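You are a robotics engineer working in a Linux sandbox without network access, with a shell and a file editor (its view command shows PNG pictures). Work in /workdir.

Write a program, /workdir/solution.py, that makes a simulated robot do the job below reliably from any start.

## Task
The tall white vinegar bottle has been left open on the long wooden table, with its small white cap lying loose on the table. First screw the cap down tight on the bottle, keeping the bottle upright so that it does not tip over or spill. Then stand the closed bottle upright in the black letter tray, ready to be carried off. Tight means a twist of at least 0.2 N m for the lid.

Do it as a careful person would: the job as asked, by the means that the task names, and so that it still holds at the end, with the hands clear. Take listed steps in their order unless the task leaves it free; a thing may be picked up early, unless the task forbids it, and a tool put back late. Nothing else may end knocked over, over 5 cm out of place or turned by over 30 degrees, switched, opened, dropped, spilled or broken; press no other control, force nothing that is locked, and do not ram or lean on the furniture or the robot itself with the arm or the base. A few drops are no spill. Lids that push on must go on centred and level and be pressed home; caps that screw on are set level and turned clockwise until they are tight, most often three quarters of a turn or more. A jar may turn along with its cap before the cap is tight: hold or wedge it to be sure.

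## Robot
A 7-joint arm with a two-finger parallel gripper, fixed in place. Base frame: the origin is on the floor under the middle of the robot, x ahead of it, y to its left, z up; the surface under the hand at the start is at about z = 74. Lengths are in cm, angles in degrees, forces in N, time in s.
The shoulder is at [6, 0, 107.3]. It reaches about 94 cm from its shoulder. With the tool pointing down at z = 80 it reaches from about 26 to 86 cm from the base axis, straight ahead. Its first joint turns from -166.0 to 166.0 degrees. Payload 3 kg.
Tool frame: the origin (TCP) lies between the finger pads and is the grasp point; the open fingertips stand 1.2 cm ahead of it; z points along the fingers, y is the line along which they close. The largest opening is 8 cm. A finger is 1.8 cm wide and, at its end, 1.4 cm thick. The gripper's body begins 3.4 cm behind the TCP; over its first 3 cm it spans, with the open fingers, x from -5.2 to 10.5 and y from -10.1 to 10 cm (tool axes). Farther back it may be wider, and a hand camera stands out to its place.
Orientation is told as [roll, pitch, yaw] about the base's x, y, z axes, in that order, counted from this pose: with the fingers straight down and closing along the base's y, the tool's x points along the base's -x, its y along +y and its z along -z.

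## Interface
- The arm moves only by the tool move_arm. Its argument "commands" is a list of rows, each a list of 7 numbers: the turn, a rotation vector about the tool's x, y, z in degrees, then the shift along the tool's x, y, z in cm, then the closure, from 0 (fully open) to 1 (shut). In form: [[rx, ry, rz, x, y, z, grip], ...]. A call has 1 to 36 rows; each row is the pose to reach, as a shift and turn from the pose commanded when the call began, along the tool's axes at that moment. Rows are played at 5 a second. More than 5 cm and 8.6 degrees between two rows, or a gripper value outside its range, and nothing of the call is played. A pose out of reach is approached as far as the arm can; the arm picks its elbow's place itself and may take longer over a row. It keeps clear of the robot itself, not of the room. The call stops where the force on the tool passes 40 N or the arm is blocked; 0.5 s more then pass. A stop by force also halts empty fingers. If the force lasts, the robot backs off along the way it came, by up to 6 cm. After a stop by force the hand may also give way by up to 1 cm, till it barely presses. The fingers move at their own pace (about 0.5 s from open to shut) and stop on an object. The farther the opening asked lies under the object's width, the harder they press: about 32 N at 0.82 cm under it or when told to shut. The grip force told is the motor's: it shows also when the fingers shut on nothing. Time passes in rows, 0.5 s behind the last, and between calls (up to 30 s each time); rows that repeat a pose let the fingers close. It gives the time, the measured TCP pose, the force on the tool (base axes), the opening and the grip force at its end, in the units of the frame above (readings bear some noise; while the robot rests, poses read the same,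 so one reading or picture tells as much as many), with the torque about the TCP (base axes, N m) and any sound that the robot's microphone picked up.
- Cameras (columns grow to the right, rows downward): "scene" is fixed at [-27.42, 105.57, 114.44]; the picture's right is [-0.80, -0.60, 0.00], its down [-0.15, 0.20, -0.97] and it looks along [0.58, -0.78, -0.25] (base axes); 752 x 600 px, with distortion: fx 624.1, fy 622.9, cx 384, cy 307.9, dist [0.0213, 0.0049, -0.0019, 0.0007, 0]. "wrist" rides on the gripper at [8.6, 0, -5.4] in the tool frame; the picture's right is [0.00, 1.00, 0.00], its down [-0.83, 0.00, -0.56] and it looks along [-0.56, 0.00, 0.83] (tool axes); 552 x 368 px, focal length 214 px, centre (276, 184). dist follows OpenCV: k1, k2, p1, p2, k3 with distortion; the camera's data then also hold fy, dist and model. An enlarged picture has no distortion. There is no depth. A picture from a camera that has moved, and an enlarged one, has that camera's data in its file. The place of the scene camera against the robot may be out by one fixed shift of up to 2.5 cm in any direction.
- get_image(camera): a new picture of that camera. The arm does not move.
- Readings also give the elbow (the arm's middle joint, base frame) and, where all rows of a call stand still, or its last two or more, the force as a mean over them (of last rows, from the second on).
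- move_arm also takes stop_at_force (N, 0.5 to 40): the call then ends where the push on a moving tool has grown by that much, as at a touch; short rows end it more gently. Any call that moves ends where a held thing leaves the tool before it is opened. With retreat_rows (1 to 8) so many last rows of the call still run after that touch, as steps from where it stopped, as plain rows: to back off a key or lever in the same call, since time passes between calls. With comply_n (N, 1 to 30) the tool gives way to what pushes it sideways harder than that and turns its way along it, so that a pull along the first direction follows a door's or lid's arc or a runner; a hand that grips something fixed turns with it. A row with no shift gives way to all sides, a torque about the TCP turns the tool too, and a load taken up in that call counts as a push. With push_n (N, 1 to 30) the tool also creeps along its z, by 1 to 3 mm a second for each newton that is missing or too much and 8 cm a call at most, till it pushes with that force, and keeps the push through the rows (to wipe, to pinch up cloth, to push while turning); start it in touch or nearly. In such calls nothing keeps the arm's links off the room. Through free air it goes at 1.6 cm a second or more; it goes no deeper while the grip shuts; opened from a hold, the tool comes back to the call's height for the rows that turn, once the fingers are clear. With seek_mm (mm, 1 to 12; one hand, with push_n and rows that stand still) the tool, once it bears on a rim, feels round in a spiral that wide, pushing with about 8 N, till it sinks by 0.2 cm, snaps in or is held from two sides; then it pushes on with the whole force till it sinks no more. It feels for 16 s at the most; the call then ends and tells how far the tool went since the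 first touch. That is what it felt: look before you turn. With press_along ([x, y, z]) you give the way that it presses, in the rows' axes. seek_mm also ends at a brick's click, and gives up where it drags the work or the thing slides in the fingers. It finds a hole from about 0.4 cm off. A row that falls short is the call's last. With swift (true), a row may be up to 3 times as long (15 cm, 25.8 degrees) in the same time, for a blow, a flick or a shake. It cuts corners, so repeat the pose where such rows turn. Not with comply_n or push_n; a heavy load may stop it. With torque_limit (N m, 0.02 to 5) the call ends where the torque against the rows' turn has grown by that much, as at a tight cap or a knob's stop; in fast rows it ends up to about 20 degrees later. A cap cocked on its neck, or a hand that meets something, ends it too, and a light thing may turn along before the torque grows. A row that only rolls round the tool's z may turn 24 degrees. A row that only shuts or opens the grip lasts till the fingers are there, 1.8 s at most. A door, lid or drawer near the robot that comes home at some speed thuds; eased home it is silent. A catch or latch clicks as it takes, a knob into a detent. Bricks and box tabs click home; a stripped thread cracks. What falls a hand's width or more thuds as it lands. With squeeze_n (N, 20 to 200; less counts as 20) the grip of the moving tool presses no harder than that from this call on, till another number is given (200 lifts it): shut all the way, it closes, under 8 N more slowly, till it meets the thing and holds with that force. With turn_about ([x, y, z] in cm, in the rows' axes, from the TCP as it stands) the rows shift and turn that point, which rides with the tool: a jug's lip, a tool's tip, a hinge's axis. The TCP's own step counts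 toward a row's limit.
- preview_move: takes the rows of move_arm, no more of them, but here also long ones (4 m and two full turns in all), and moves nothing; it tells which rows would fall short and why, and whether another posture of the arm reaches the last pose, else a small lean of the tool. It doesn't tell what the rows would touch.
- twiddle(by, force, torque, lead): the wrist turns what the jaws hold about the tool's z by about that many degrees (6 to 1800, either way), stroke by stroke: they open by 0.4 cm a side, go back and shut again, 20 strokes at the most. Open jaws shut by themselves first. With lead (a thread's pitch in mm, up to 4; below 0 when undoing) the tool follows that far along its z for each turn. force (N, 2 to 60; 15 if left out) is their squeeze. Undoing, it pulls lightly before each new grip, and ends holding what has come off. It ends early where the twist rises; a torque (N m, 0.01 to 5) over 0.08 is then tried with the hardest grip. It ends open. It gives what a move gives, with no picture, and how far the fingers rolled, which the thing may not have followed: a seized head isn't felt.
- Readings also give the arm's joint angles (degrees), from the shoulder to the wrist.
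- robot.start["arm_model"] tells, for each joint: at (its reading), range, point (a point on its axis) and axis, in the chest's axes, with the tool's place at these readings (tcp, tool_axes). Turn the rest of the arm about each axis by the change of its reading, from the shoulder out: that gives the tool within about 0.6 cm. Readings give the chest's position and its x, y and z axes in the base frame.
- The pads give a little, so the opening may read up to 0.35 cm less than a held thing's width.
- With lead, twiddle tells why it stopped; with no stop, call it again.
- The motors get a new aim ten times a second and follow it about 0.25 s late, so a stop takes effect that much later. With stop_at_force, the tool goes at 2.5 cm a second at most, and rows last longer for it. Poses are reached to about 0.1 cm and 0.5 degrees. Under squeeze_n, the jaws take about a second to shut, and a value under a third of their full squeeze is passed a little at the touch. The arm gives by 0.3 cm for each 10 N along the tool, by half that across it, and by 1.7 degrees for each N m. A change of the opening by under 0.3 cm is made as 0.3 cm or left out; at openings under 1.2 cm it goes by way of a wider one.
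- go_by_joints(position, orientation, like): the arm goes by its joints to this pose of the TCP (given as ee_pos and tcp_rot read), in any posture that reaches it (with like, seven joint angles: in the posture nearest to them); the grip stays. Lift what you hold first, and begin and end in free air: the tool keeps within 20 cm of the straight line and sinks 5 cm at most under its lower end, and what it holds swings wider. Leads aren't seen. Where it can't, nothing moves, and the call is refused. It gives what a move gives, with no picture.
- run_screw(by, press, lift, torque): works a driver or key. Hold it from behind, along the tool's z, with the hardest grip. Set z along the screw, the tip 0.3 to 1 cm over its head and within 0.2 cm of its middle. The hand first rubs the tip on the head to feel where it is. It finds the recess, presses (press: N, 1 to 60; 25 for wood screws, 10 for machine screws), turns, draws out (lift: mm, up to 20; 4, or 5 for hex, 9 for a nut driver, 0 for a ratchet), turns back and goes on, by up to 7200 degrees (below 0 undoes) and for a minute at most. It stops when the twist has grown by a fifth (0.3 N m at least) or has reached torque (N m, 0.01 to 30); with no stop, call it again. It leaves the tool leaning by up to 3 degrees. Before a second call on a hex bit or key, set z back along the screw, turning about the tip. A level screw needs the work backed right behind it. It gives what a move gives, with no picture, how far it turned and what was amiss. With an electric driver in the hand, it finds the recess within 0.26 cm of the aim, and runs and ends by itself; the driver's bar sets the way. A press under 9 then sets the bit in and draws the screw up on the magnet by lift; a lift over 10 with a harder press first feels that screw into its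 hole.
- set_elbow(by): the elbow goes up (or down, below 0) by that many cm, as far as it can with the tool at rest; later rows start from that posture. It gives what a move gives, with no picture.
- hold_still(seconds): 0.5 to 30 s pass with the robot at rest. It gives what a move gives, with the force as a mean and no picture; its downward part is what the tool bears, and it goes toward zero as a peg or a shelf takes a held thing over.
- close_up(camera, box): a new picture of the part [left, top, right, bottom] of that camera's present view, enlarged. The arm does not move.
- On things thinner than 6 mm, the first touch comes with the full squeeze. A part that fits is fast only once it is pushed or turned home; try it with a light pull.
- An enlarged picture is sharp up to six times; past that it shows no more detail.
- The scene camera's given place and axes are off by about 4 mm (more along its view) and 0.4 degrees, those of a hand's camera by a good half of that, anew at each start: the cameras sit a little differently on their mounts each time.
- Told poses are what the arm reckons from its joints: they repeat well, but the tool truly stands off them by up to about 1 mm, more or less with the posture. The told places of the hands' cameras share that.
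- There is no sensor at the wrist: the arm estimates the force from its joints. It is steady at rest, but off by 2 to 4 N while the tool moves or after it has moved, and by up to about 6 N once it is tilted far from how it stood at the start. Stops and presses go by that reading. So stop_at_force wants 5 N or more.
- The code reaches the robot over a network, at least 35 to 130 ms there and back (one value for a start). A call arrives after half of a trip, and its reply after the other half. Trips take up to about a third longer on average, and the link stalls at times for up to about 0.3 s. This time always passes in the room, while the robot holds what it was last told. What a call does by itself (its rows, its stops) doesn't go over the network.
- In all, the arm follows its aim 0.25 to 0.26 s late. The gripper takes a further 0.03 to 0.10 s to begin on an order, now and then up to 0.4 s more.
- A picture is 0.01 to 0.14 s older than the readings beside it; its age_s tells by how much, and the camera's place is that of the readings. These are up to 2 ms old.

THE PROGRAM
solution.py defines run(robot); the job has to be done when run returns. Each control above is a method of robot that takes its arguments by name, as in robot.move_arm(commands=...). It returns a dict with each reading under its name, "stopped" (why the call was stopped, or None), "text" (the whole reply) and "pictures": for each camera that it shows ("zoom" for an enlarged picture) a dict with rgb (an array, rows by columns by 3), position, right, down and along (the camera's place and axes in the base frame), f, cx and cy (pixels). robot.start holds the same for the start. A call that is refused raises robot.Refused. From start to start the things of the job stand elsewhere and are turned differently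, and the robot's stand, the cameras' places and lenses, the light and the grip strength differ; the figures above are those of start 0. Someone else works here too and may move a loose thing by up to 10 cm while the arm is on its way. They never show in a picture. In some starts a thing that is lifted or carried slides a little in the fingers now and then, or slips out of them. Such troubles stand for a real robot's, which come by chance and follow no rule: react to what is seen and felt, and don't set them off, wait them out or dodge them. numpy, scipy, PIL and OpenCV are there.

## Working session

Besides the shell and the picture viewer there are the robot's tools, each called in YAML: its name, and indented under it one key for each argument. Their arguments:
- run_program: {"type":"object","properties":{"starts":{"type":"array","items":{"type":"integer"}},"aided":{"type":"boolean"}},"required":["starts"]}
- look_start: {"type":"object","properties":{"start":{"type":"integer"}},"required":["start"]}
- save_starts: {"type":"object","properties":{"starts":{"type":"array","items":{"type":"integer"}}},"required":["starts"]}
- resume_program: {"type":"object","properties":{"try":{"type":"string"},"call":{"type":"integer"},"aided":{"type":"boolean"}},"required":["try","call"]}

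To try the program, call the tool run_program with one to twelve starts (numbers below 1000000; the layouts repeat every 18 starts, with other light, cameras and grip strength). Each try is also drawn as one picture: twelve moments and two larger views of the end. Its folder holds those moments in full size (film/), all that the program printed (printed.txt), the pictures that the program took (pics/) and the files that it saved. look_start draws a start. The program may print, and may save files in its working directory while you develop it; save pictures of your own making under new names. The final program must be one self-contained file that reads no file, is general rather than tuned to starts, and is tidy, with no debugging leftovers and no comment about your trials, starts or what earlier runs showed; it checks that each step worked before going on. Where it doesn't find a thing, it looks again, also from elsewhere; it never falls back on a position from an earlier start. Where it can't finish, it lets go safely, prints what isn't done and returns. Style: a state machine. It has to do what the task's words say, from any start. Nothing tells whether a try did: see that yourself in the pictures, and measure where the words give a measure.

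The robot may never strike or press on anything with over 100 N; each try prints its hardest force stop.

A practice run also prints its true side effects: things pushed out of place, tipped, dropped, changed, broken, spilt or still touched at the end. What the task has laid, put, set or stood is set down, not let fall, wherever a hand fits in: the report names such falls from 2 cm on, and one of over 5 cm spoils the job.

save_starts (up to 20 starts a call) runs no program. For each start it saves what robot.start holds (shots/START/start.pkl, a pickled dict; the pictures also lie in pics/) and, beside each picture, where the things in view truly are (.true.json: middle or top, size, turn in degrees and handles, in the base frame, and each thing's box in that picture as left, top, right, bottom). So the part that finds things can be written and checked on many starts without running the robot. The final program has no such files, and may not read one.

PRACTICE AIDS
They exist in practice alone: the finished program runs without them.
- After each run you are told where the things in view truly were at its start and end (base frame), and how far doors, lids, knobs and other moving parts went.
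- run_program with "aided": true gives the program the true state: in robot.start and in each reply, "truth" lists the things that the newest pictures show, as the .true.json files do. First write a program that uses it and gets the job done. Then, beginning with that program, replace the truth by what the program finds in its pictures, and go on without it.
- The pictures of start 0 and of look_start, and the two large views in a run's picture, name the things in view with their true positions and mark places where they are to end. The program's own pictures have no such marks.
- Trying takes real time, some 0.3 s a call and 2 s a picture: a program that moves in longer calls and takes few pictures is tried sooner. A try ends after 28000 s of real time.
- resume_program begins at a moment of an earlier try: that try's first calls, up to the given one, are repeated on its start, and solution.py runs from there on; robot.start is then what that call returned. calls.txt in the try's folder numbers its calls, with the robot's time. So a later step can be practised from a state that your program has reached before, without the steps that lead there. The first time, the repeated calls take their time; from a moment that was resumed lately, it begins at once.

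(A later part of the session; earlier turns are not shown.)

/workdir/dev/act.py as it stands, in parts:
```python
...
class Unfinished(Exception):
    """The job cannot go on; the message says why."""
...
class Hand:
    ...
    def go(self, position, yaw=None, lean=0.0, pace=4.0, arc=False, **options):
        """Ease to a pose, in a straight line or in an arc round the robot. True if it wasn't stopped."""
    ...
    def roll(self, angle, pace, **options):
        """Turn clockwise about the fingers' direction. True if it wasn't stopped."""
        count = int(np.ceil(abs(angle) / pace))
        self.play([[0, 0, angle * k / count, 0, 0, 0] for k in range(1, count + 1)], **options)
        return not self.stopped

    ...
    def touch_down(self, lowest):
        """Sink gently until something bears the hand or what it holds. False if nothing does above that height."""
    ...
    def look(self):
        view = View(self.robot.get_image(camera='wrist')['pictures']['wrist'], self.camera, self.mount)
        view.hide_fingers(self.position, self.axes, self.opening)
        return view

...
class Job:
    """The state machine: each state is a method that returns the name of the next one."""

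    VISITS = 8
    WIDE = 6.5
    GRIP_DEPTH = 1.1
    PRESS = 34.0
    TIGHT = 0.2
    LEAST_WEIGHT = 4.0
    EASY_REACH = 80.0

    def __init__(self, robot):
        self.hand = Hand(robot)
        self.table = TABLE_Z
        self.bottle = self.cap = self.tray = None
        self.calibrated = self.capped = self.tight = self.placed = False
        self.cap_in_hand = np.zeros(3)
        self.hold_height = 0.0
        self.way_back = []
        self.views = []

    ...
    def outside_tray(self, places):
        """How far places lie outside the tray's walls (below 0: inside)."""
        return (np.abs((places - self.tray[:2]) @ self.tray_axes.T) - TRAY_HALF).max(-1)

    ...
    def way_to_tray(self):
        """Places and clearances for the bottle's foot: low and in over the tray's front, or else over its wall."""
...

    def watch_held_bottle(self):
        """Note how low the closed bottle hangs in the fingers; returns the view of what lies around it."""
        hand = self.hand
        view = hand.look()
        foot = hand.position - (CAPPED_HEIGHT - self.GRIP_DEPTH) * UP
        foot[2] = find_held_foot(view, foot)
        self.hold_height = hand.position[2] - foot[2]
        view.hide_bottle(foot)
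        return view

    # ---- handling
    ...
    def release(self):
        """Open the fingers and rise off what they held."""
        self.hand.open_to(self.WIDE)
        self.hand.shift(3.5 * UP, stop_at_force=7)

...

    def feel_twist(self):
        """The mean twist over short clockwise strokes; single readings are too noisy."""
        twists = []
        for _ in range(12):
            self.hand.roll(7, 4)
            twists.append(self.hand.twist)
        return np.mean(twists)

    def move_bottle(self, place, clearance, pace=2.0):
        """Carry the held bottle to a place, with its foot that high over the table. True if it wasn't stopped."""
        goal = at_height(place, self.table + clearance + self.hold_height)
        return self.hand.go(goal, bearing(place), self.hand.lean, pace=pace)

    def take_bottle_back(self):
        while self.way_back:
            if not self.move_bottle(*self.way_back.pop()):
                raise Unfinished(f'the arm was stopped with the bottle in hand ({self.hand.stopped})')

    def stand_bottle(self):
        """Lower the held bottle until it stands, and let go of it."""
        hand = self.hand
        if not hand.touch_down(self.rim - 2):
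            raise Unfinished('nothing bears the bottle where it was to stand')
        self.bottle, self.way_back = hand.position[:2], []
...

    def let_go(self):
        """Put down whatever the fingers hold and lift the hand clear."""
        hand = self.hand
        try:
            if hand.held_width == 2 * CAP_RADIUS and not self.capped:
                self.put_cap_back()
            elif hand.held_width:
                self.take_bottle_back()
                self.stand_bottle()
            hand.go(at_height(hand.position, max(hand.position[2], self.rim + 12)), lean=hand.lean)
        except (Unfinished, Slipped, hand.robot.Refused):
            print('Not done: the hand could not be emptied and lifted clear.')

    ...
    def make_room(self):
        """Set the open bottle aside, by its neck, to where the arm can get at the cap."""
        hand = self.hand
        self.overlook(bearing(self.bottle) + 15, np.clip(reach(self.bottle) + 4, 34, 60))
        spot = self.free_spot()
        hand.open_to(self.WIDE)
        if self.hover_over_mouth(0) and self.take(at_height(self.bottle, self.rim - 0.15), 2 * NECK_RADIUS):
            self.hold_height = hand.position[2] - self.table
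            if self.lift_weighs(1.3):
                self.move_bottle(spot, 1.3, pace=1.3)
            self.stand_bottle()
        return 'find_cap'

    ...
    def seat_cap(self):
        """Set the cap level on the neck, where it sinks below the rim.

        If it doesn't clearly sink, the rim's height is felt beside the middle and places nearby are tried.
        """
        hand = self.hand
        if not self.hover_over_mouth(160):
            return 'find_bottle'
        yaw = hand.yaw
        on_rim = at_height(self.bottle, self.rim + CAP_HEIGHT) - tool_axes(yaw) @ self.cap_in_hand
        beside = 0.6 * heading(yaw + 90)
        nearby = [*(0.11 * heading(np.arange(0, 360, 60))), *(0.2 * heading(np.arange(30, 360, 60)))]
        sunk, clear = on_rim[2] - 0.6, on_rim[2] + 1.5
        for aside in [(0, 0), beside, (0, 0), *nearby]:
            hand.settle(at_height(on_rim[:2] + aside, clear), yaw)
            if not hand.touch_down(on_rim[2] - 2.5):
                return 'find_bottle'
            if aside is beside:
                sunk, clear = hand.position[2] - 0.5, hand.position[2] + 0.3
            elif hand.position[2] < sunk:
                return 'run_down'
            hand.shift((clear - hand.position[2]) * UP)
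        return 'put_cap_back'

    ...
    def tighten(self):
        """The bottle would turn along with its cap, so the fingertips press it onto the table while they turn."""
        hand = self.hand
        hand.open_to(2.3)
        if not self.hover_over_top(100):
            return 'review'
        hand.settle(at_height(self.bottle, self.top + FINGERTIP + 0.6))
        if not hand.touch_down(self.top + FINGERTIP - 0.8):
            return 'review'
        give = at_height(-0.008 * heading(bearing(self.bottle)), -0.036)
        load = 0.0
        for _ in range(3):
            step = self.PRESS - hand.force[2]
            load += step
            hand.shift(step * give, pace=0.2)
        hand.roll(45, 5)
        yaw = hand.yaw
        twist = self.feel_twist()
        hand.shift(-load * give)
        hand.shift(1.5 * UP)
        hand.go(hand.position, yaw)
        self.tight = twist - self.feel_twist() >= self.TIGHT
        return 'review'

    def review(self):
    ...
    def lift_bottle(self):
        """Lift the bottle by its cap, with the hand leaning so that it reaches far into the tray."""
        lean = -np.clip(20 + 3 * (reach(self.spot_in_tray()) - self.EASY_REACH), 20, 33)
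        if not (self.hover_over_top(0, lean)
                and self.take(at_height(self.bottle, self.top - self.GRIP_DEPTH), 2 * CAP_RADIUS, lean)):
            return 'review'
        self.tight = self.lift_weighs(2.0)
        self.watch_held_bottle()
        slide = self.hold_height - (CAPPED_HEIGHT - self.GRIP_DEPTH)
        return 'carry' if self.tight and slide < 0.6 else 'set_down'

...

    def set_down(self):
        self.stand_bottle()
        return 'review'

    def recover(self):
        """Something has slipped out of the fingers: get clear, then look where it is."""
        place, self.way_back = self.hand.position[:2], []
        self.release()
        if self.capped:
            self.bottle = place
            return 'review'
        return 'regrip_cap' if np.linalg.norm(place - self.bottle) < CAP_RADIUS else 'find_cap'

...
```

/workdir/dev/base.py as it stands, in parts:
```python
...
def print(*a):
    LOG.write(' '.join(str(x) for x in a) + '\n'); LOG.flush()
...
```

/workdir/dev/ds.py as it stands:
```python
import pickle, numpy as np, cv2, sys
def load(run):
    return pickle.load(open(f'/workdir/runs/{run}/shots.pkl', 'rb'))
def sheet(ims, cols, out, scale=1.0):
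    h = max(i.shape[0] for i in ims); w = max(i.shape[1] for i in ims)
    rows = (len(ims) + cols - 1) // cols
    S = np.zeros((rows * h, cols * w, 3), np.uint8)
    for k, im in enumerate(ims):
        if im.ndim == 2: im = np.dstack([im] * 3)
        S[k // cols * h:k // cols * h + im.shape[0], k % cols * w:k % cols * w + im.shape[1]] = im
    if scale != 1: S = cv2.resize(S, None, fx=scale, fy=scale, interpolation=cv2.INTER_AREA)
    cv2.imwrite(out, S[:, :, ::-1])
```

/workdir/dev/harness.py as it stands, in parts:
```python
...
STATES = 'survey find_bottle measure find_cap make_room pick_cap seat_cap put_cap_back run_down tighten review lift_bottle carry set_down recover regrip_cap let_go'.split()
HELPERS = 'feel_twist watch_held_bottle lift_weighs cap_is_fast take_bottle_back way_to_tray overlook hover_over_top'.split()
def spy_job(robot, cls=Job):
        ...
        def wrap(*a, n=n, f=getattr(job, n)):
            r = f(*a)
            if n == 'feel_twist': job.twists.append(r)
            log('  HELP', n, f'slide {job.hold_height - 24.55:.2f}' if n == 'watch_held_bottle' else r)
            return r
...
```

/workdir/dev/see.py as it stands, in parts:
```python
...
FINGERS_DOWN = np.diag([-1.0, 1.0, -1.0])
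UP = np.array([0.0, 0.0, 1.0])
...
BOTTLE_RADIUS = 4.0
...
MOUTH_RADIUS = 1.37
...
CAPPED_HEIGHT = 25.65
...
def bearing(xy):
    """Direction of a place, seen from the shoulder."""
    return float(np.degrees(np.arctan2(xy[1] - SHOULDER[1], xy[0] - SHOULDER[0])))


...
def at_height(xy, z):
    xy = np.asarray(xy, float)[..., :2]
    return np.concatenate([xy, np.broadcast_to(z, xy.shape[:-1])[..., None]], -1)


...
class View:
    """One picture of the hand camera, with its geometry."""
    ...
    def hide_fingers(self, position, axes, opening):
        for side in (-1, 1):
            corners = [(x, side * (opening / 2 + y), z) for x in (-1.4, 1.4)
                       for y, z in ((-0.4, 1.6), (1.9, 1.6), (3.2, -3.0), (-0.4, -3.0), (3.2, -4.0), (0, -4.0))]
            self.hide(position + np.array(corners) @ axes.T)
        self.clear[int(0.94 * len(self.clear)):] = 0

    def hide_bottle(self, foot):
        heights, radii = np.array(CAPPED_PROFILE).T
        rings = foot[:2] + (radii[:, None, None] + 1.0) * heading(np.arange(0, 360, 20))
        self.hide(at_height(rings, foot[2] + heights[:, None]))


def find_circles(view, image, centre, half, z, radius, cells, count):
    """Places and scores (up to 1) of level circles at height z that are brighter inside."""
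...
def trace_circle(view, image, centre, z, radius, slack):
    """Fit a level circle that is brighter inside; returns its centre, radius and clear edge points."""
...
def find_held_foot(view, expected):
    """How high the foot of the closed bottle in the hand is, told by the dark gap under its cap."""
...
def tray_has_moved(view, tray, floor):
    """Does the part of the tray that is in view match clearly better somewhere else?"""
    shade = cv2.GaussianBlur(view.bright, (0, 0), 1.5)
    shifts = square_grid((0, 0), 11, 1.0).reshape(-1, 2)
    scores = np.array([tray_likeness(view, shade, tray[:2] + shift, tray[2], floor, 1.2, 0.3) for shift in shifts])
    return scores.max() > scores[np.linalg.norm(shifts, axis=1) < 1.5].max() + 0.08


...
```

```bash
cd /workdir/dev; python3 - <<'E'
s=open('act.py').read()
def rep(a,b):
    global s
    assert s.count(a)==1,(s.count(a),a); s=s.replace(a,b)
rep("    VISITS = 8\n","    VISITS = 12\n")
rep("    GRIP_DEPTH = 1.1\n","    GRIP_DEPTH = 1.1\n    MOST_SLIDE = 0.6\n")
rep("        self.way_back = []\n        self.views","        self.views")
a=s.index("    def feel_twist(self):"); b=s.index("    def let_go(self):")
s=s[:a]+'''    def feel_twist(self):
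        """Turn clockwise and average the noisy twist over a number of short strokes; 0 if the turn is stopped."""
        twists = []
        for angle in [45] + 12 * [7]:
            if not self.hand.roll(angle, 5):
                return 0.0
            twists.append(self.hand.twist)
        return np.mean(twists[1:])

    def move_bottle(self, place, clearance, **options):
        """Carry the held bottle to a place, with its foot that high over the table. True if it wasn't stopped."""
        goal = at_height(place, self.table + clearance + self.hold_height)
        return self.hand.go(goal, bearing(place), self.hand.lean, pace=1.5, **options)

    def stand_bottle(self):
        """Lower the held bottle until it stands, and let go of it."""
        hand = self.hand
        if not hand.touch_down(self.rim - 2):
            raise Unfinished('nothing bears the bottle where it was to stand')
        self.bottle = hand.position[:2]
        self.release()

'''+s[b:]
rep("                self.take_bottle_back()\n                self.stand_bottle()","                self.stand_bottle()")
rep("self.move_bottle(spot, 1.3, pace=1.3)","self.move_bottle(spot, 1.3, stop_at_force=6)")
rep('''        hand.roll(45, 5)
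        yaw = hand.yaw
''','''        yaw = hand.yaw
''')
rep('''>= self.TIGHT
        return 'review'
''','''>= self.TIGHT
        return 'review' if self.tight else 'tighten'
''')
rep('''    def watch_held_bottle(self):
        """Note how low the closed bottle hangs in the fingers; returns the view of what lies around it."""
        hand = self.hand
        view = hand.look()
        foot = hand.position - (CAPPED_HEIGHT - self.GRIP_DEPTH) * UP
        foot[2] = find_held_foot(view, foot)
        self.hold_height = hand.position[2] - foot[2]
        view.hide_bottle(foot)
        return view
''','''    def carries_well(self):
        """Note how low the closed bottle hangs. False if it has slid in the fingers or the tray has been moved."""
        hand = self.hand
        view = hand.look()
        expected = hand.position - (CAPPED_HEIGHT - self.GRIP_DEPTH) * UP
        foot = at_height(expected, find_held_foot(view, expected))
        self.hold_height = hand.position[2] - foot[2]
        view.hide_bottle(foot)
        return expected[2] - foot[2] < self.MOST_SLIDE and not tray_has_moved(view, self.tray, self.table)
''')
a=s.index("        self.watch_held_bottle()\n        slide"); b=s.index("    def set_down(self):")
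s=s[:a]+'''        return 'carry' if self.tight and self.carries_well() else 'set_down'

    def carry(self):
        """Carry the bottle into the tray. If anything is amiss, stand it down early, but not on the tray's edge."""
        hand = self.hand
        for place, clearance in self.way_to_tray():
            arrived = self.move_bottle(place, clearance, stop_at_force=6)
            if self.carries_well() and arrived:
                continue
            if abs(self.outside_tray(hand.position[:2])) > BOTTLE_RADIUS + 0.5:
                break
            self.move_bottle(hand.position, clearance)
            self.move_bottle(place, clearance)
        return 'set_down'

'''+s[b:]
rep("        place, self.way_back = self.hand.position[:2], []\n","        place = self.hand.position[:2]\n")
open('act.py','w').write(s)
h=open('harness.py').read().replace('watch_held_bottle lift','carries_well lift').replace(' take_bottle_back','').replace("f'slide {job.hold_height - 24.55:.2f}' if n == 'watch_held_bottle'","f'{r} slide {job.hold_height - 24.55:.2f}' if n == 'carries_well'")
open('harness.py','w').write(h)
E
cat see.py act.py harness.py > ../solution.py; python3 -c "exec(open('see.py').read()+open('act.py').read())"; awk 'length>120' see.py act.py
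cat > c3.py <<'E'
import glob, numpy as np
from ds import load
from multiprocessing import Pool
exec(open('see.py').read())
def one(d):
    run=d.split('/')[-1]; S=load(run); out=[]; T={}
    for s in S:
        for t in s['truth'] or []: T[t['name']]=t
        if s['name']=='get_image' and s['state'] in('lift_bottle',):
            v=View(s['pic'],s['told'],s['mount'])
            p=np.array(s['last']['ee_pos']); ax=Rotation.from_euler('xyz',s['last']['tcp_rot'],degrees=True).as_matrix()@FINGERS_DOWN
            v.hide_fingers(p,ax,s['last']['opening']); v.hide_bottle(p-24.55*UP)
            t=T['outgoing tray']; tray=np.array([*t['centre'][:2],t['yaw']+90])
            out.append([int(tray_has_moved(v,tray+(*e,0),s['table'])) for e in [(0,0),(.6,.5),(-.5,.6),(6,6),(-6,6),(6,-6),(-6,-6)]])
    return f'{run} {out}'
with Pool(2) as p: print('\n'.join(p.map(one,sorted(glob.glob('/workdir/runs/019_start*')))))
E
time python3 c3.py
```

```text
019_start30 [[0, 0, 0, 1, 1, 1, 1]]
019_start31 [[0, 0, 0, 1, 1, 1, 1]]
019_start32 [[0, 0, 0, 1, 1, 1, 1]]
019_start33 [[0, 0, 0, 1, 1, 1, 1]]
019_start34 [[0, 0, 0, 1, 1, 1, 1], [0, 0, 0, 1, 1, 1, 1], [0, 0, 0, 1, 1, 1, 1]]
019_start35 [[0, 0, 0, 1, 1, 1, 1]]
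019_start36 [[0, 0, 0, 1, 1, 1, 1]]
019_start37 [[0, 0, 0, 1, 1, 1, 1]]
019_start38 [[0, 0, 0, 1, 1, 1, 1]]
019_start39 [[0, 0, 0, 1, 1, 1, 1], [0, 0, 0, 1, 1, 1, 1]]
019_start40 [[0, 0, 0, 1, 1, 1, 1]]
019_start41 [[0, 0, 0, 0, 0, 0, 0]]
real	0m8.101s
user	0m14.786s
sys	0m0.219s
```

run_program:
  starts: [34,42,43,44,45,46,47,48,49,50,51,52]
  aided: true

```text
start 34: the program ran to its end; ended at 207 s after 118 calls; force stops 0; side effects: none; picture: runs/020_start34/film.png
truly, at the start (base frame, cm): white vinegar bottle middle [24.7, 34.3, 86.6], turned 29.0 degrees; outgoing tray middle [19.0, 76.2, 77.0], turned -45.0 degrees
truly, at the end (base frame, cm): white vinegar bottle middle [19.0, 76.1, 87.0], turned -52.0 degrees; outgoing tray middle [19.0, 76.2, 77.0], turned -45.0 degrees; lid middle [19.0, 76.1, 99.2], turned 150.0 degrees
CAP PUT [0.32]

start 42: the program ran to its end; ended at 288 s after 167 calls; force stops 1, the hardest at 40 N; side effects: none; picture: runs/020_start42/film.png
truly, at the start (base frame, cm): white vinegar bottle middle [36.6, 22.3, 86.6], turned 38.0 degrees; outgoing tray middle [25.6, 80.5, 77.0], turned -45.0 degrees
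truly, at the end (base frame, cm): white vinegar bottle middle [24.8, 77.8, 87.0], turned -66.0 degrees; outgoing tray middle [25.6, 80.5, 77.0], turned -45.0 degrees; lid middle [24.8, 77.8, 99.2], turned 105.0 degrees
make_room find_cap pick_cap seat_cap run_down tighten tighten review PUT [0.04 0.29]

start 43: the program ran to its end; ended at 288 s after 161 calls; force stops 0; side effects: none; picture: runs/020_start43/film.png
truly, at the start (base frame, cm): white vinegar bottle middle [68.4, 27.7, 86.6], turned -64.0 degrees; outgoing tray middle [36.0, 79.2, 77.0], turned -45.0 degrees
truly, at the end (base frame, cm): white vinegar bottle middle [35.2, 74.5, 87.0], turned -125.0 degrees; outgoing tray middle [36.0, 79.2, 77.0], turned -45.0 degrees; lid middle [35.2, 74.5, 99.2], turned 132.0 degrees
truly, parts that move: label printer power button slides from 0 (shut) to 2 (open) mm: -0 at the start, -0 to -0 on the way, -0 at the end; label printer print button slides from 0 (shut) to 2 (open) mm: -0 at the start, -0 to -0 on the way, -0 at the end
make_room find_cap CAP PUT [0.28]

start 44: the program ran to its end; ended at 157 s after 103 calls; force stops 0; side effects: none; picture: runs/020_start44/film.png
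truly, at the start (base frame, cm): white vinegar bottle middle [36.2, 36.3, 86.6], turned -54.0 degrees; outgoing tray middle [27.6, 78.4, 77.0], turned -45.0 degrees; lid middle [46.7, 28.3, 74.8], turned -45.0 degrees
truly, at the end (base frame, cm): white vinegar bottle middle [36.2, 36.3, 86.6], turned -54.0 degrees; outgoing tray middle [27.6, 78.4, 77.0], turned -45.0 degrees
Stopping: the step measure keeps failing.
Not done: the cap is not known to be screwed down tight.
Not done: the bottle is not known to stand in the tray.
survey measure find_bottle measure find_bottle measure find_bottle measure find_bottle measure find_bottle measure find_bottle measure find_bottle measure find_bottle measure find_bottle measure find_bottle measure find_bottle measure find_bottle let_go []

start 45: the program ran to its end; ended at 174 s after 113 calls; force stops 0; side effects: none; picture: runs/020_start45/film.png
truly, at the start (base frame, cm): white vinegar bottle middle [18.0, 33.5, 86.6], turned 36.0 degrees; outgoing tray middle [16.6, 73.9, 77.0], turned -45.0 degrees
truly, at the end (base frame, cm): white vinegar bottle middle [18.0, 33.5, 86.6], turned 36.0 degrees; outgoing tray middle [16.6, 73.9, 77.0], turned -45.0 degrees
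Stopping: the step measure keeps failing.
Not done: the cap is not known to be screwed down tight.
Not done: the bottle is not known to stand in the tray.
survey measure find_bottle measure find_bottle measure find_bottle measure find_bottle measure find_bottle measure find_bottle measure find_bottle measure find_bottle measure find_bottle measure find_bottle measure find_bottle measure find_bottle let_go []

start 46: the program ran to its end; ended at 330 s after 188 calls; force stops 0; side effects: none; picture: runs/020_start46/film.png
truly, at the start (base frame, cm): white vinegar bottle middle [43.3, 19.6, 86.6], turned 166.0 degrees; outgoing tray middle [25.4, 75.6, 77.0], turned -45.0 degrees
truly, at the end (base frame, cm): white vinegar bottle middle [25.4, 75.6, 87.0], turned 103.0 degrees; outgoing tray middle [25.4, 75.6, 77.0], turned -45.0 degrees; lid middle [25.4, 75.6, 99.2], turned 139.0 degrees
make_room recover regrip_cap find_cap make_room find_cap CAP PUT [0.26]

start 47: the program ran to its end; ended at 212 s after 121 calls; force stops 0; side effects: none; picture: runs/020_start47/film.png
truly, at the start (base frame, cm): white vinegar bottle middle [28.1, 29.8, 86.6], turned -133.0 degrees; outgoing tray middle [28.5, 71.6, 77.0], turned -45.0 degrees
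truly, at the end (base frame, cm): white vinegar bottle middle [28.8, 71.9, 87.0], turned 146.0 degrees; outgoing tray middle [28.5, 71.6, 77.0], turned -45.0 degrees; lid middle [28.8, 71.9, 99.2], turned 149.0 degrees
CAP PUT [0.26]

start 48: the program ran to its end; ended at 291 s after 186 calls; force stops 1, the hardest at 40 N; side effects: none; picture: runs/020_start48/film.png
truly, at the start (base frame, cm): white vinegar bottle middle [26.4, 44.8, 86.6], turned 28.0 degrees; outgoing tray middle [22.0, 84.0, 77.0], turned -45.0 degrees
truly, at the end (base frame, cm): white vinegar bottle middle [19.8, 79.1, 87.0], turned -168.0 degrees; outgoing tray middle [22.0, 84.0, 77.0], turned -45.0 degrees; lid middle [19.8, 79.1, 99.2], turned 40.0 degrees
CAP lift_bottle set_down review tighten review PUT [0.24 0.32]

start 49: the program ran to its end; ended at 199 s after 116 calls; force stops 0; side effects: none; picture: runs/020_start49/film.png
truly, at the start (base frame, cm): white vinegar bottle middle [17.0, 37.8, 86.6], turned -176.0 degrees; outgoing tray middle [17.7, 75.0, 77.0], turned -45.0 degrees
truly, at the end (base frame, cm): white vinegar bottle middle [17.5, 74.8, 87.0], turned 90.0 degrees; outgoing tray middle [17.7, 75.0, 77.0], turned -45.0 degrees; lid middle [17.5, 74.8, 99.2], turned 151.0 degrees
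CAP PUT [0.31]

start 50: the program ran to its end; ended at 241 s after 142 calls; force stops 0; side effects: none; picture: runs/020_start50/film.png
truly, at the start (base frame, cm): white vinegar bottle middle [36.9, 26.9, 86.6], turned -80.0 degrees; outgoing tray middle [18.2, 68.5, 77.0], turned -45.0 degrees; letter middle [33.1, 48.7, 74.1], turned -48.0 degrees
truly, at the end (base frame, cm): white vinegar bottle middle [18.2, 68.7, 87.0], turned -143.0 degrees; outgoing tray middle [18.2, 68.5, 77.0], turned -45.0 degrees; lid middle [18.2, 68.7, 99.2], turned 155.0 degrees
make_room find_cap CAP PUT [0.3]

start 51: the program ran to its end; ended at 257 s after 150 calls; force stops 0; side effects: none; picture: runs/020_start51/film.png
truly, at the start (base frame, cm): white vinegar bottle middle [54.6, 31.4, 86.6], turned -148.0 degrees; outgoing tray middle [29.9, 78.4, 77.0], turned -48.0 degrees
truly, at the end (base frame, cm): white vinegar bottle middle [29.6, 76.5, 87.0], turned 146.0 degrees; outgoing tray middle [29.9, 78.4, 77.0], turned -48.0 degrees; lid middle [29.6, 76.5, 99.2], turned 144.0 degrees
truly, parts that move: label printer power button slides from 0 (shut) to 2 (open) mm: -0 at the start, -0 to -0 on the way, -0 at the end
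make_room find_cap CAP lift_bottle carry set_down recover review PUT [0.22]

start 52: the program ran to its end; ended at 254 s after 158 calls; force stops 0; side effects: none; picture: runs/020_start52/film.png
truly, at the start (base frame, cm): white vinegar bottle middle [24.7, 34.3, 86.6], turned 29.0 degrees; outgoing tray middle [18.9, 76.2, 77.0], turned -45.0 degrees
truly, at the end (base frame, cm): white vinegar bottle middle [18.7, 76.1, 87.0], turned -54.0 degrees; outgoing tray middle [18.9, 76.2, 77.0], turned -45.0 degrees; lid middle [18.7, 76.1, 99.2], turned 150.0 degrees
CAP PUT [0.26]
```

```bash
cd /workdir/runs; for r in 020_start44 020_start45; do echo == $r; cut -c1-170 $r/log.txt | grep -vE "^  [0-9]+ t=" | sed -n 1,26p; done; cd ../dev; python3 -c "
from ds import *
ims=[]
for r in ('020_start44','020_start45'):
    S=load(r); M=[s for s in S if s['state']=='measure'][:4]; print([s['n'] for s in M]); ims+=[s['pic']['rgb'] for s in M]
sheet(ims,4,'/tmp/a.png',0.8)"
```

```text
== 020_start44
STATE survey
  2 get_image  B[36.2, 36.3, 86.6] y-54 t0 T[27.6, 78.4, 77.0] y-45 t0
  HELP overlook {'cap', 'bottle'}
  4 get_image  B[36.2, 36.3, 86.6] y-54 t0 T[27.6, 78.4, 77.0] y-45 t0
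  HELP overlook {'cap', 'bottle'}
  6 get_image  B[36.2, 36.3, 86.6] y-54 t0 T[27.6, 78.4, 77.0] y-45 t0
  HELP overlook {'cap', 'tray', 'bottle'}
  END survey -> measure bottle [36.53 36.13] cap [47.03 28.06] tray [28.26 77.19 44.4 ] table 74.0
STATE measure
  8 close_up  B[36.2, 36.3, 86.6] y-54 t0 L[46.7, 28.3, 74.8] y-45 t0 T[27.6, 78.4, 77.0] y-45 t0 rel 9
  10 close_up  B[36.2, 36.3, 86.6] y-54 t0 L[46.7, 28.3, 74.8] y-45 t0 T[27.6, 78.4, 77.0] y-45 t0 rel 9
  12 close_up  B[36.2, 36.3, 86.6] y-54 t0 L[46.7, 28.3, 74.8] y-45 t0 T[27.6, 78.4, 77.0] y-45 t0 rel 9
  END measure -> find_bottle bottle [36.53 36.13] cap [47.03 28.06] tray [28.26 77.19 44.4 ] table 74.0
STATE find_bottle
  14 get_image  B[36.2, 36.3, 86.6] y-54 t0 T[27.6, 78.4, 77.0] y-45 t0
  HELP overlook {'cap', 'bottle'}
  END find_bottle -> measure bottle [36.52 36.11] cap [46.91 28.21] tray [28.26 77.19 44.4 ] table 74.0
STATE measure
  16 close_up  B[36.2, 36.3, 86.6] y-54 t0 L[46.7, 28.3, 74.8] y-45 t0 T[27.6, 78.4, 77.0] y-45 t0 rel 9
  18 close_up  B[36.2, 36.3, 86.6] y-54 t0 L[46.7, 28.3, 74.8] y-45 t0 T[27.6, 78.4, 77.0] y-45 t0 rel 9
  20 close_up  B[36.2, 36.3, 86.6] y-54 t0 L[46.7, 28.3, 74.8] y-45 t0 T[27.6, 78.4, 77.0] y-45 t0 rel 9
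  END measure -> find_bottle bottle [36.52 36.11] cap [46.91 28.21] tray [28.26 77.19 44.4 ] table 74.0
STATE find_bottle
  22 get_image  B[36.2, 36.3, 86.6] y-54 t0 T[27.6, 78.4, 77.0] y-45 t0
  HELP overlook {'cap', 'bottle'}
  END find_bottle -> measure bottle [36.57 36.13] cap [46.86 28.03] tray [28.26 77.19 44.4 ] table 74.0
== 020_start45
STATE survey
  2 get_image  B[18.0, 33.5, 86.6] y36 t0 T[16.6, 73.9, 77.0] y-45 t0
  HELP overlook {'cap', 'bottle'}
  4 get_image  B[18.0, 33.5, 86.6] y36 t0 T[16.6, 73.9, 77.0] y-45 t0
  HELP overlook {'cap', 'bottle'}
  6 get_image  B[18.0, 33.5, 86.6] y36 t0 T[16.6, 73.9, 77.0] y-45 t0
  HELP overlook {'cap', 'tray', 'bottle'}
  END survey -> measure bottle [18.1  33.53] cap [43.11 24.96] tray [16.9  73.33 44.59] table 74.0
STATE measure
  8 close_up  B[18.0, 33.5, 86.6] y36 t0 L[43.1, 24.8, 74.8] y-45 t0 T[16.6, 73.9, 77.0] y-45 t0 rel -81
  10 close_up  B[18.0, 33.5, 86.6] y36 t0 L[43.1, 24.8, 74.8] y-45 t0 T[16.6, 73.9, 77.0] y-45 t0 rel -81
  12 close_up  B[18.0, 33.5, 86.6] y36 t0 L[43.1, 24.8, 74.8] y-45 t0 T[16.6, 73.9, 77.0] y-45 t0 rel -81
  END measure -> find_bottle bottle [18.1  33.53] cap [43.11 24.96] tray [16.9  73.33 44.59] table 74.0
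STATE find_bottle
  14 get_image  B[18.0, 33.5, 86.6] y36 t0 T[16.6, 73.9, 77.0] y-45 t0
  HELP overlook {'cap', 'tray', 'bottle'}
  END find_bottle -> measure bottle [18.04 33.34] cap [42.74 24.54] tray [16.64 73.17 44.99] table 74.0
STATE measure
  16 close_up  B[18.0, 33.5, 86.6] y36 t0 L[43.1, 24.8, 74.8] y-45 t0 T[16.6, 73.9, 77.0] y-45 t0 rel -81
  18 close_up  B[18.0, 33.5, 86.6] y36 t0 L[43.1, 24.8, 74.8] y-45 t0 T[16.6, 73.9, 77.0] y-45 t0 rel -81
  20 close_up  B[18.0, 33.5, 86.6] y36 t0 L[43.1, 24.8, 74.8] y-45 t0 T[16.6, 73.9, 77.0] y-45 t0 rel -81
  22 close_up  B[18.0, 33.5, 86.6] y36 t0 L[43.1, 24.8, 74.8] y-45 t0 T[16.6, 73.9, 77.0] y-45 t0 rel -81
  END measure -> find_bottle bottle [18.04 33.34] cap [42.74 24.54] tray [16.64 73.17 44.99] table 74.0
STATE find_bottle
  24 get_image  B[18.0, 33.5, 86.6] y36 t0 T[16.6, 73.9, 77.0] y-45 t0
  HELP overlook {'cap', 'bottle'}
[8, 10, 12, 16]
[8, 10, 12, 16]
```

View /tmp/a.png

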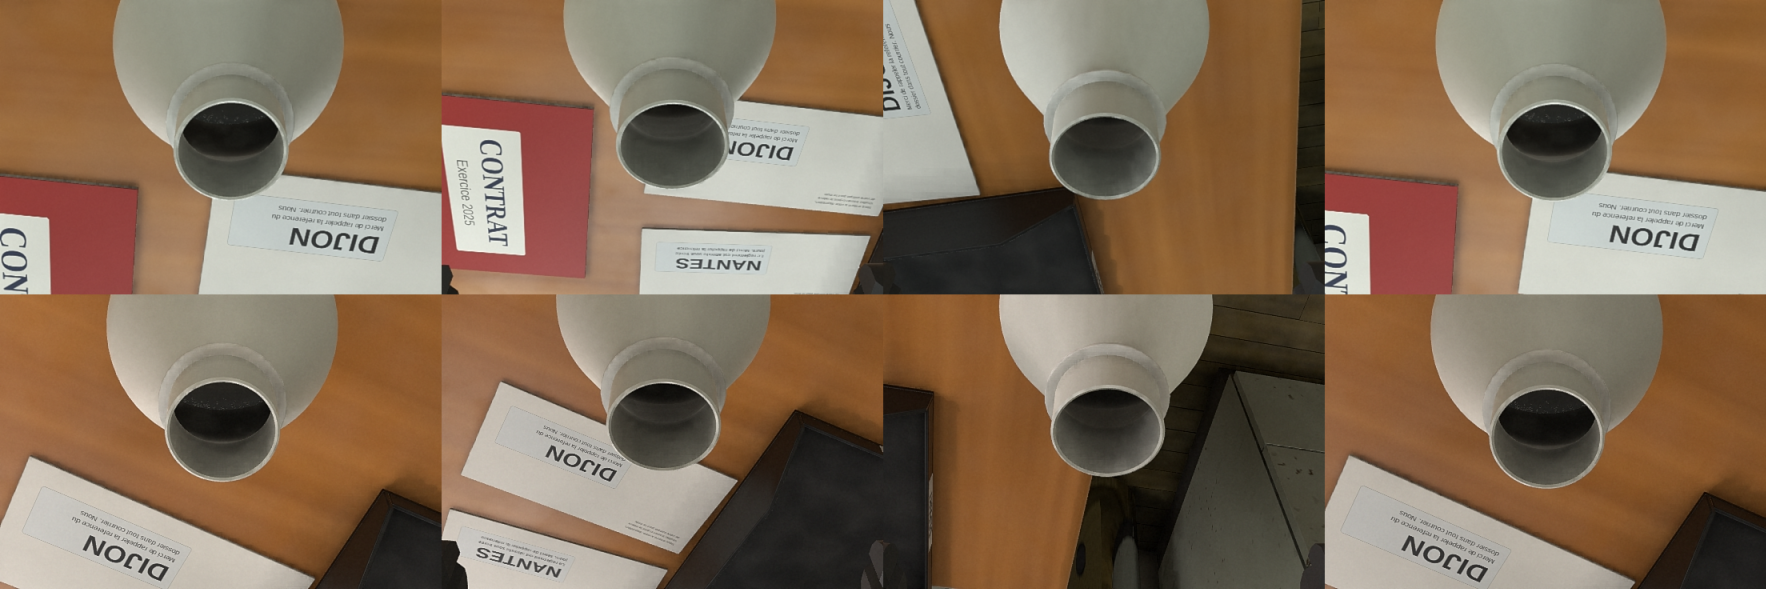

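```bash
cd /workdir/dev; cat > m1.py <<'E'
import glob, numpy as np, sys
from ds import load
exec(open('see.py').read())
np.set_printoptions(precision=2,suppress=True)
for run in ('020_start44','020_start45','018_start26','018_start27'):
    S=load(run)
    for s in [s for s in S if s['state']=='measure'][:7]:
        T={t['name']:t for t in s['truth']}; b=np.array(T['white vinegar bottle']['centre'][:2])
        v=View(s['pic'],s['told'],s['mount']); g=at_height(s['last']['ee_pos'],99.3)
        out=''
        for xy,sc in find_circles(v,-v.bright,g,1.5,g[2],MOUTH_RADIUS,30,3):
            xy2,r,e=trace_circle(v,-v.bright,xy,g[2],MOUTH_RADIUS,0.14)
            out+=f' | {xy-b} sc {sc:.2f} -> {xy2-b} r {r:.2f} n {len(e)}'
        print(run,s['n'],out)
E
python3 m1.py
```

```text
020_start44 8  | [0.26 0.02] sc 0.76 -> [0.21 0.01] r 1.33 n 72 | [-0.33 -0.62] sc 0.52 -> [-0.37 -0.63] r 1.37 n 24 | [-0.52 -0.94] sc 0.34 -> [-0.5  -0.87] r 1.35 n 32
020_start44 10  | [ 0.15 -0.  ] sc 0.76 -> [ 0.16 -0.02] r 1.35 n 69 | [-0.53 -0.78] sc 0.53 -> [-0.54 -0.72] r 1.39 n 37 | [-0.17 -0.37] sc 0.41 -> [-0.13 -0.32] r 1.41 n 13
020_start44 12  | [ 0.74 -0.78] sc 0.49 -> [ 0.76 -0.77] r 1.42 n 31 | [ 0.92 -1.01] sc 0.46 -> [ 0.88 -0.98] r 1.37 n 38 | [ 0.51 -0.87] sc 0.42 -> [ 0.55 -0.78] r 1.38 n 34
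020_start44 16  | [0.31 0.07] sc 0.81 -> [0.25 0.03] r 1.33 n 72 | [-0.29 -0.61] sc 0.51 -> [-0.25 -0.59] r 1.29 n 35 | [-0.52 -0.93] sc 0.34 -> [-0.46 -0.87] r 1.35 n 26
020_start44 18  | [0.18 0.01] sc 0.77 -> [ 0.16 -0.02] r 1.35 n 79 | [-0.51 -0.77] sc 0.53 -> [-0.51 -0.71] r 1.38 n 36 | [-0.14 -0.36] sc 0.40 -> [-0.13 -0.36] r 1.39 n 17
020_start44 20  | [ 0.96 -1.04] sc 0.47 -> [ 0.89 -0.98] r 1.37 n 28 | [ 0.73 -0.72] sc 0.47 -> [ 0.74 -0.66] r 1.35 n 26 | [ 0.5  -0.86] sc 0.41 -> [ 0.57 -0.75] r 1.39 n 37
020_start44 24  | [0.25 0.03] sc 0.82 -> [0.25 0.04] r 1.36 n 65 | [-0.35 -0.61] sc 0.52 -> [-0.37 -0.63] r 1.37 n 21 | [-0.53 -0.93] sc 0.36 -> [-0.5  -0.86] r 1.34 n 24
020_start45 8  | [ 0.03 -0.25] sc 0.69 -> [ 0.03 -0.24] r 1.35 n 69 | [-0.33 -0.94] sc 0.55 -> [-0.4  -0.92] r 1.37 n 32 | [-0.01 -0.53] sc 0.32 -> [ 0.02 -0.46] r 1.43 n 26
020_start45 10  | [-0.01 -0.34] sc 0.57 -> [-0.03 -0.36] r 1.33 n 74 | [-0.42 -1.26] sc 0.52 -> [-0.41 -1.21] r 1.32 n 40 | [-0.24 -0.71] sc 0.29 -> [-0.2  -0.72] r 1.38 n 16
020_start45 12  | [ 1.11 -0.72] sc 0.51 -> [ 1.16 -0.75] r 1.42 n 45 | [ 0.88 -0.9 ] sc 0.32 -> [ 0.82 -0.85] r 1.42 n 27 | [ 0.38 -0.17] sc 0.29 -> [ 0.31 -0.19] r 1.32 n 77
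020_start45 16  | [ 0.01 -0.26] sc 0.70 -> [ 0.01 -0.26] r 1.35 n 68 | [-0.36 -0.95] sc 0.56 -> [-0.39 -0.96] r 1.38 n 22 | [-0.36 -1.41] sc 0.36 -> [-0.39 -1.31] r 1.34 n 33
020_start45 18  | [-0.02 -0.4 ] sc 0.58 -> [-0.05 -0.39] r 1.33 n 77 | [-0.44 -1.22] sc 0.53 -> [-0.43 -1.24] r 1.34 n 38 | [-0.25 -0.77] sc 0.31 -> [-0.18 -0.78] r 1.38 n 14
020_start45 20  | [ 1.17 -0.79] sc 0.51 -> [ 1.17 -0.77] r 1.44 n 46 | [ 0.89 -0.93] sc 0.34 -> [ 0.92 -0.9 ] r 1.34 n 29 | [ 0.39 -0.2 ] sc 0.29 -> [ 0.35 -0.2 ] r 1.31 n 76
020_start45 22  | [ 0.68 -0.75] sc 0.38 -> [ 0.66 -0.71] r 1.34 n 25 | [ 0.95 -1.16] sc 0.37 -> [ 0.97 -1.1 ] r 1.34 n 21 | [ 0.32 -0.84] sc 0.37 -> [ 0.34 -0.81] r 1.33 n 29
018_start26 6  | [ 0.1  -0.13] sc 0.89 -> [ 0.09 -0.15] r 1.41 n 90 | [-0.4  -0.91] sc 0.49 -> [-0.44 -0.93] r 1.39 n 23 | [ 0.42 -0.18] sc 0.34 -> [ 0.34 -0.21] r 1.35 n 20
018_start26 8  | [ 0.21 -0.05] sc 0.82 -> [ 0.2  -0.06] r 1.43 n 78 | [-0.53 -1.06] sc 0.48 -> [-0.55 -1.11] r 1.36 n 19 | [-0.16 -0.28] sc 0.33 -> [-0.15 -0.3 ] r 1.39 n 13
018_start26 10  | [0.2  0.11] sc 0.84 -> [0.17 0.1 ] r 1.43 n 79 | [ 0.75 -0.94] sc 0.48 -> [ 0.8  -0.92] r 1.33 n 25 | [ 0.47 -0.35] sc 0.37 -> [ 0.45 -0.36] r 1.43 n 21
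018_start26 12  | [ 0.3  -0.09] sc 0.88 -> [ 0.29 -0.07] r 1.41 n 78 | [ 0.58 -0.55] sc 0.39 -> [ 0.61 -0.53] r 1.44 n 28 | [ 0.8  -1.05] sc 0.28 -> [ 0.8  -1.06] r 1.40 n 14
018_start26 14  | [0.01 0.14] sc 0.84 -> [0.01 0.14] r 1.43 n 90 | [1.24 0.65] sc 0.50 -> [1.2  0.64] r 1.40 n 27
018_start27 4  | [0.04 0.09] sc 0.89 -> [0.04 0.13] r 1.38 n 72 | [-0.32 -0.68] sc 0.55 -> [-0.38 -0.65] r 1.39 n 31 | [-0.18 -1.14] sc 0.36 -> [-0.24 -1.09] r 1.36 n 33
018_start27 6  | [0.01 0.04] sc 0.86 -> [0.   0.04] r 1.38 n 74 | [-0.4  -0.92] sc 0.53 -> [-0.36 -0.93] r 1.33 n 44 | [-0.17 -0.41] sc 0.32 -> [-0.14 -0.4 ] r 1.41 n 13
018_start27 8  | [ 0.05 -0.06] sc 0.77 -> [ 0.04 -0.05] r 1.35 n 78 | [ 0.96 -0.7 ] sc 0.49 -> [ 1.02 -0.69] r 1.40 n 44 | [ 1.15 -0.89] sc 0.43 -> [ 1.1  -0.84] r 1.38 n 31
018_start27 10  | [-0.09  0.06] sc 0.85 -> [-0.12  0.05] r 1.35 n 78 | [ 1.24 -0.85] sc 0.43 -> [ 1.25 -0.77] r 1.35 n 35 | [ 0.28 -0.58] sc 0.38 -> [ 0.3  -0.55] r 1.35 n 27
018_start27 12  | [ 0.12 -0.  ] sc 0.80 -> [ 0.08 -0.05] r 1.34 n 84 | [0.98 0.68] sc 0.50 -> [1.02 0.69] r 1.40 n 44
```

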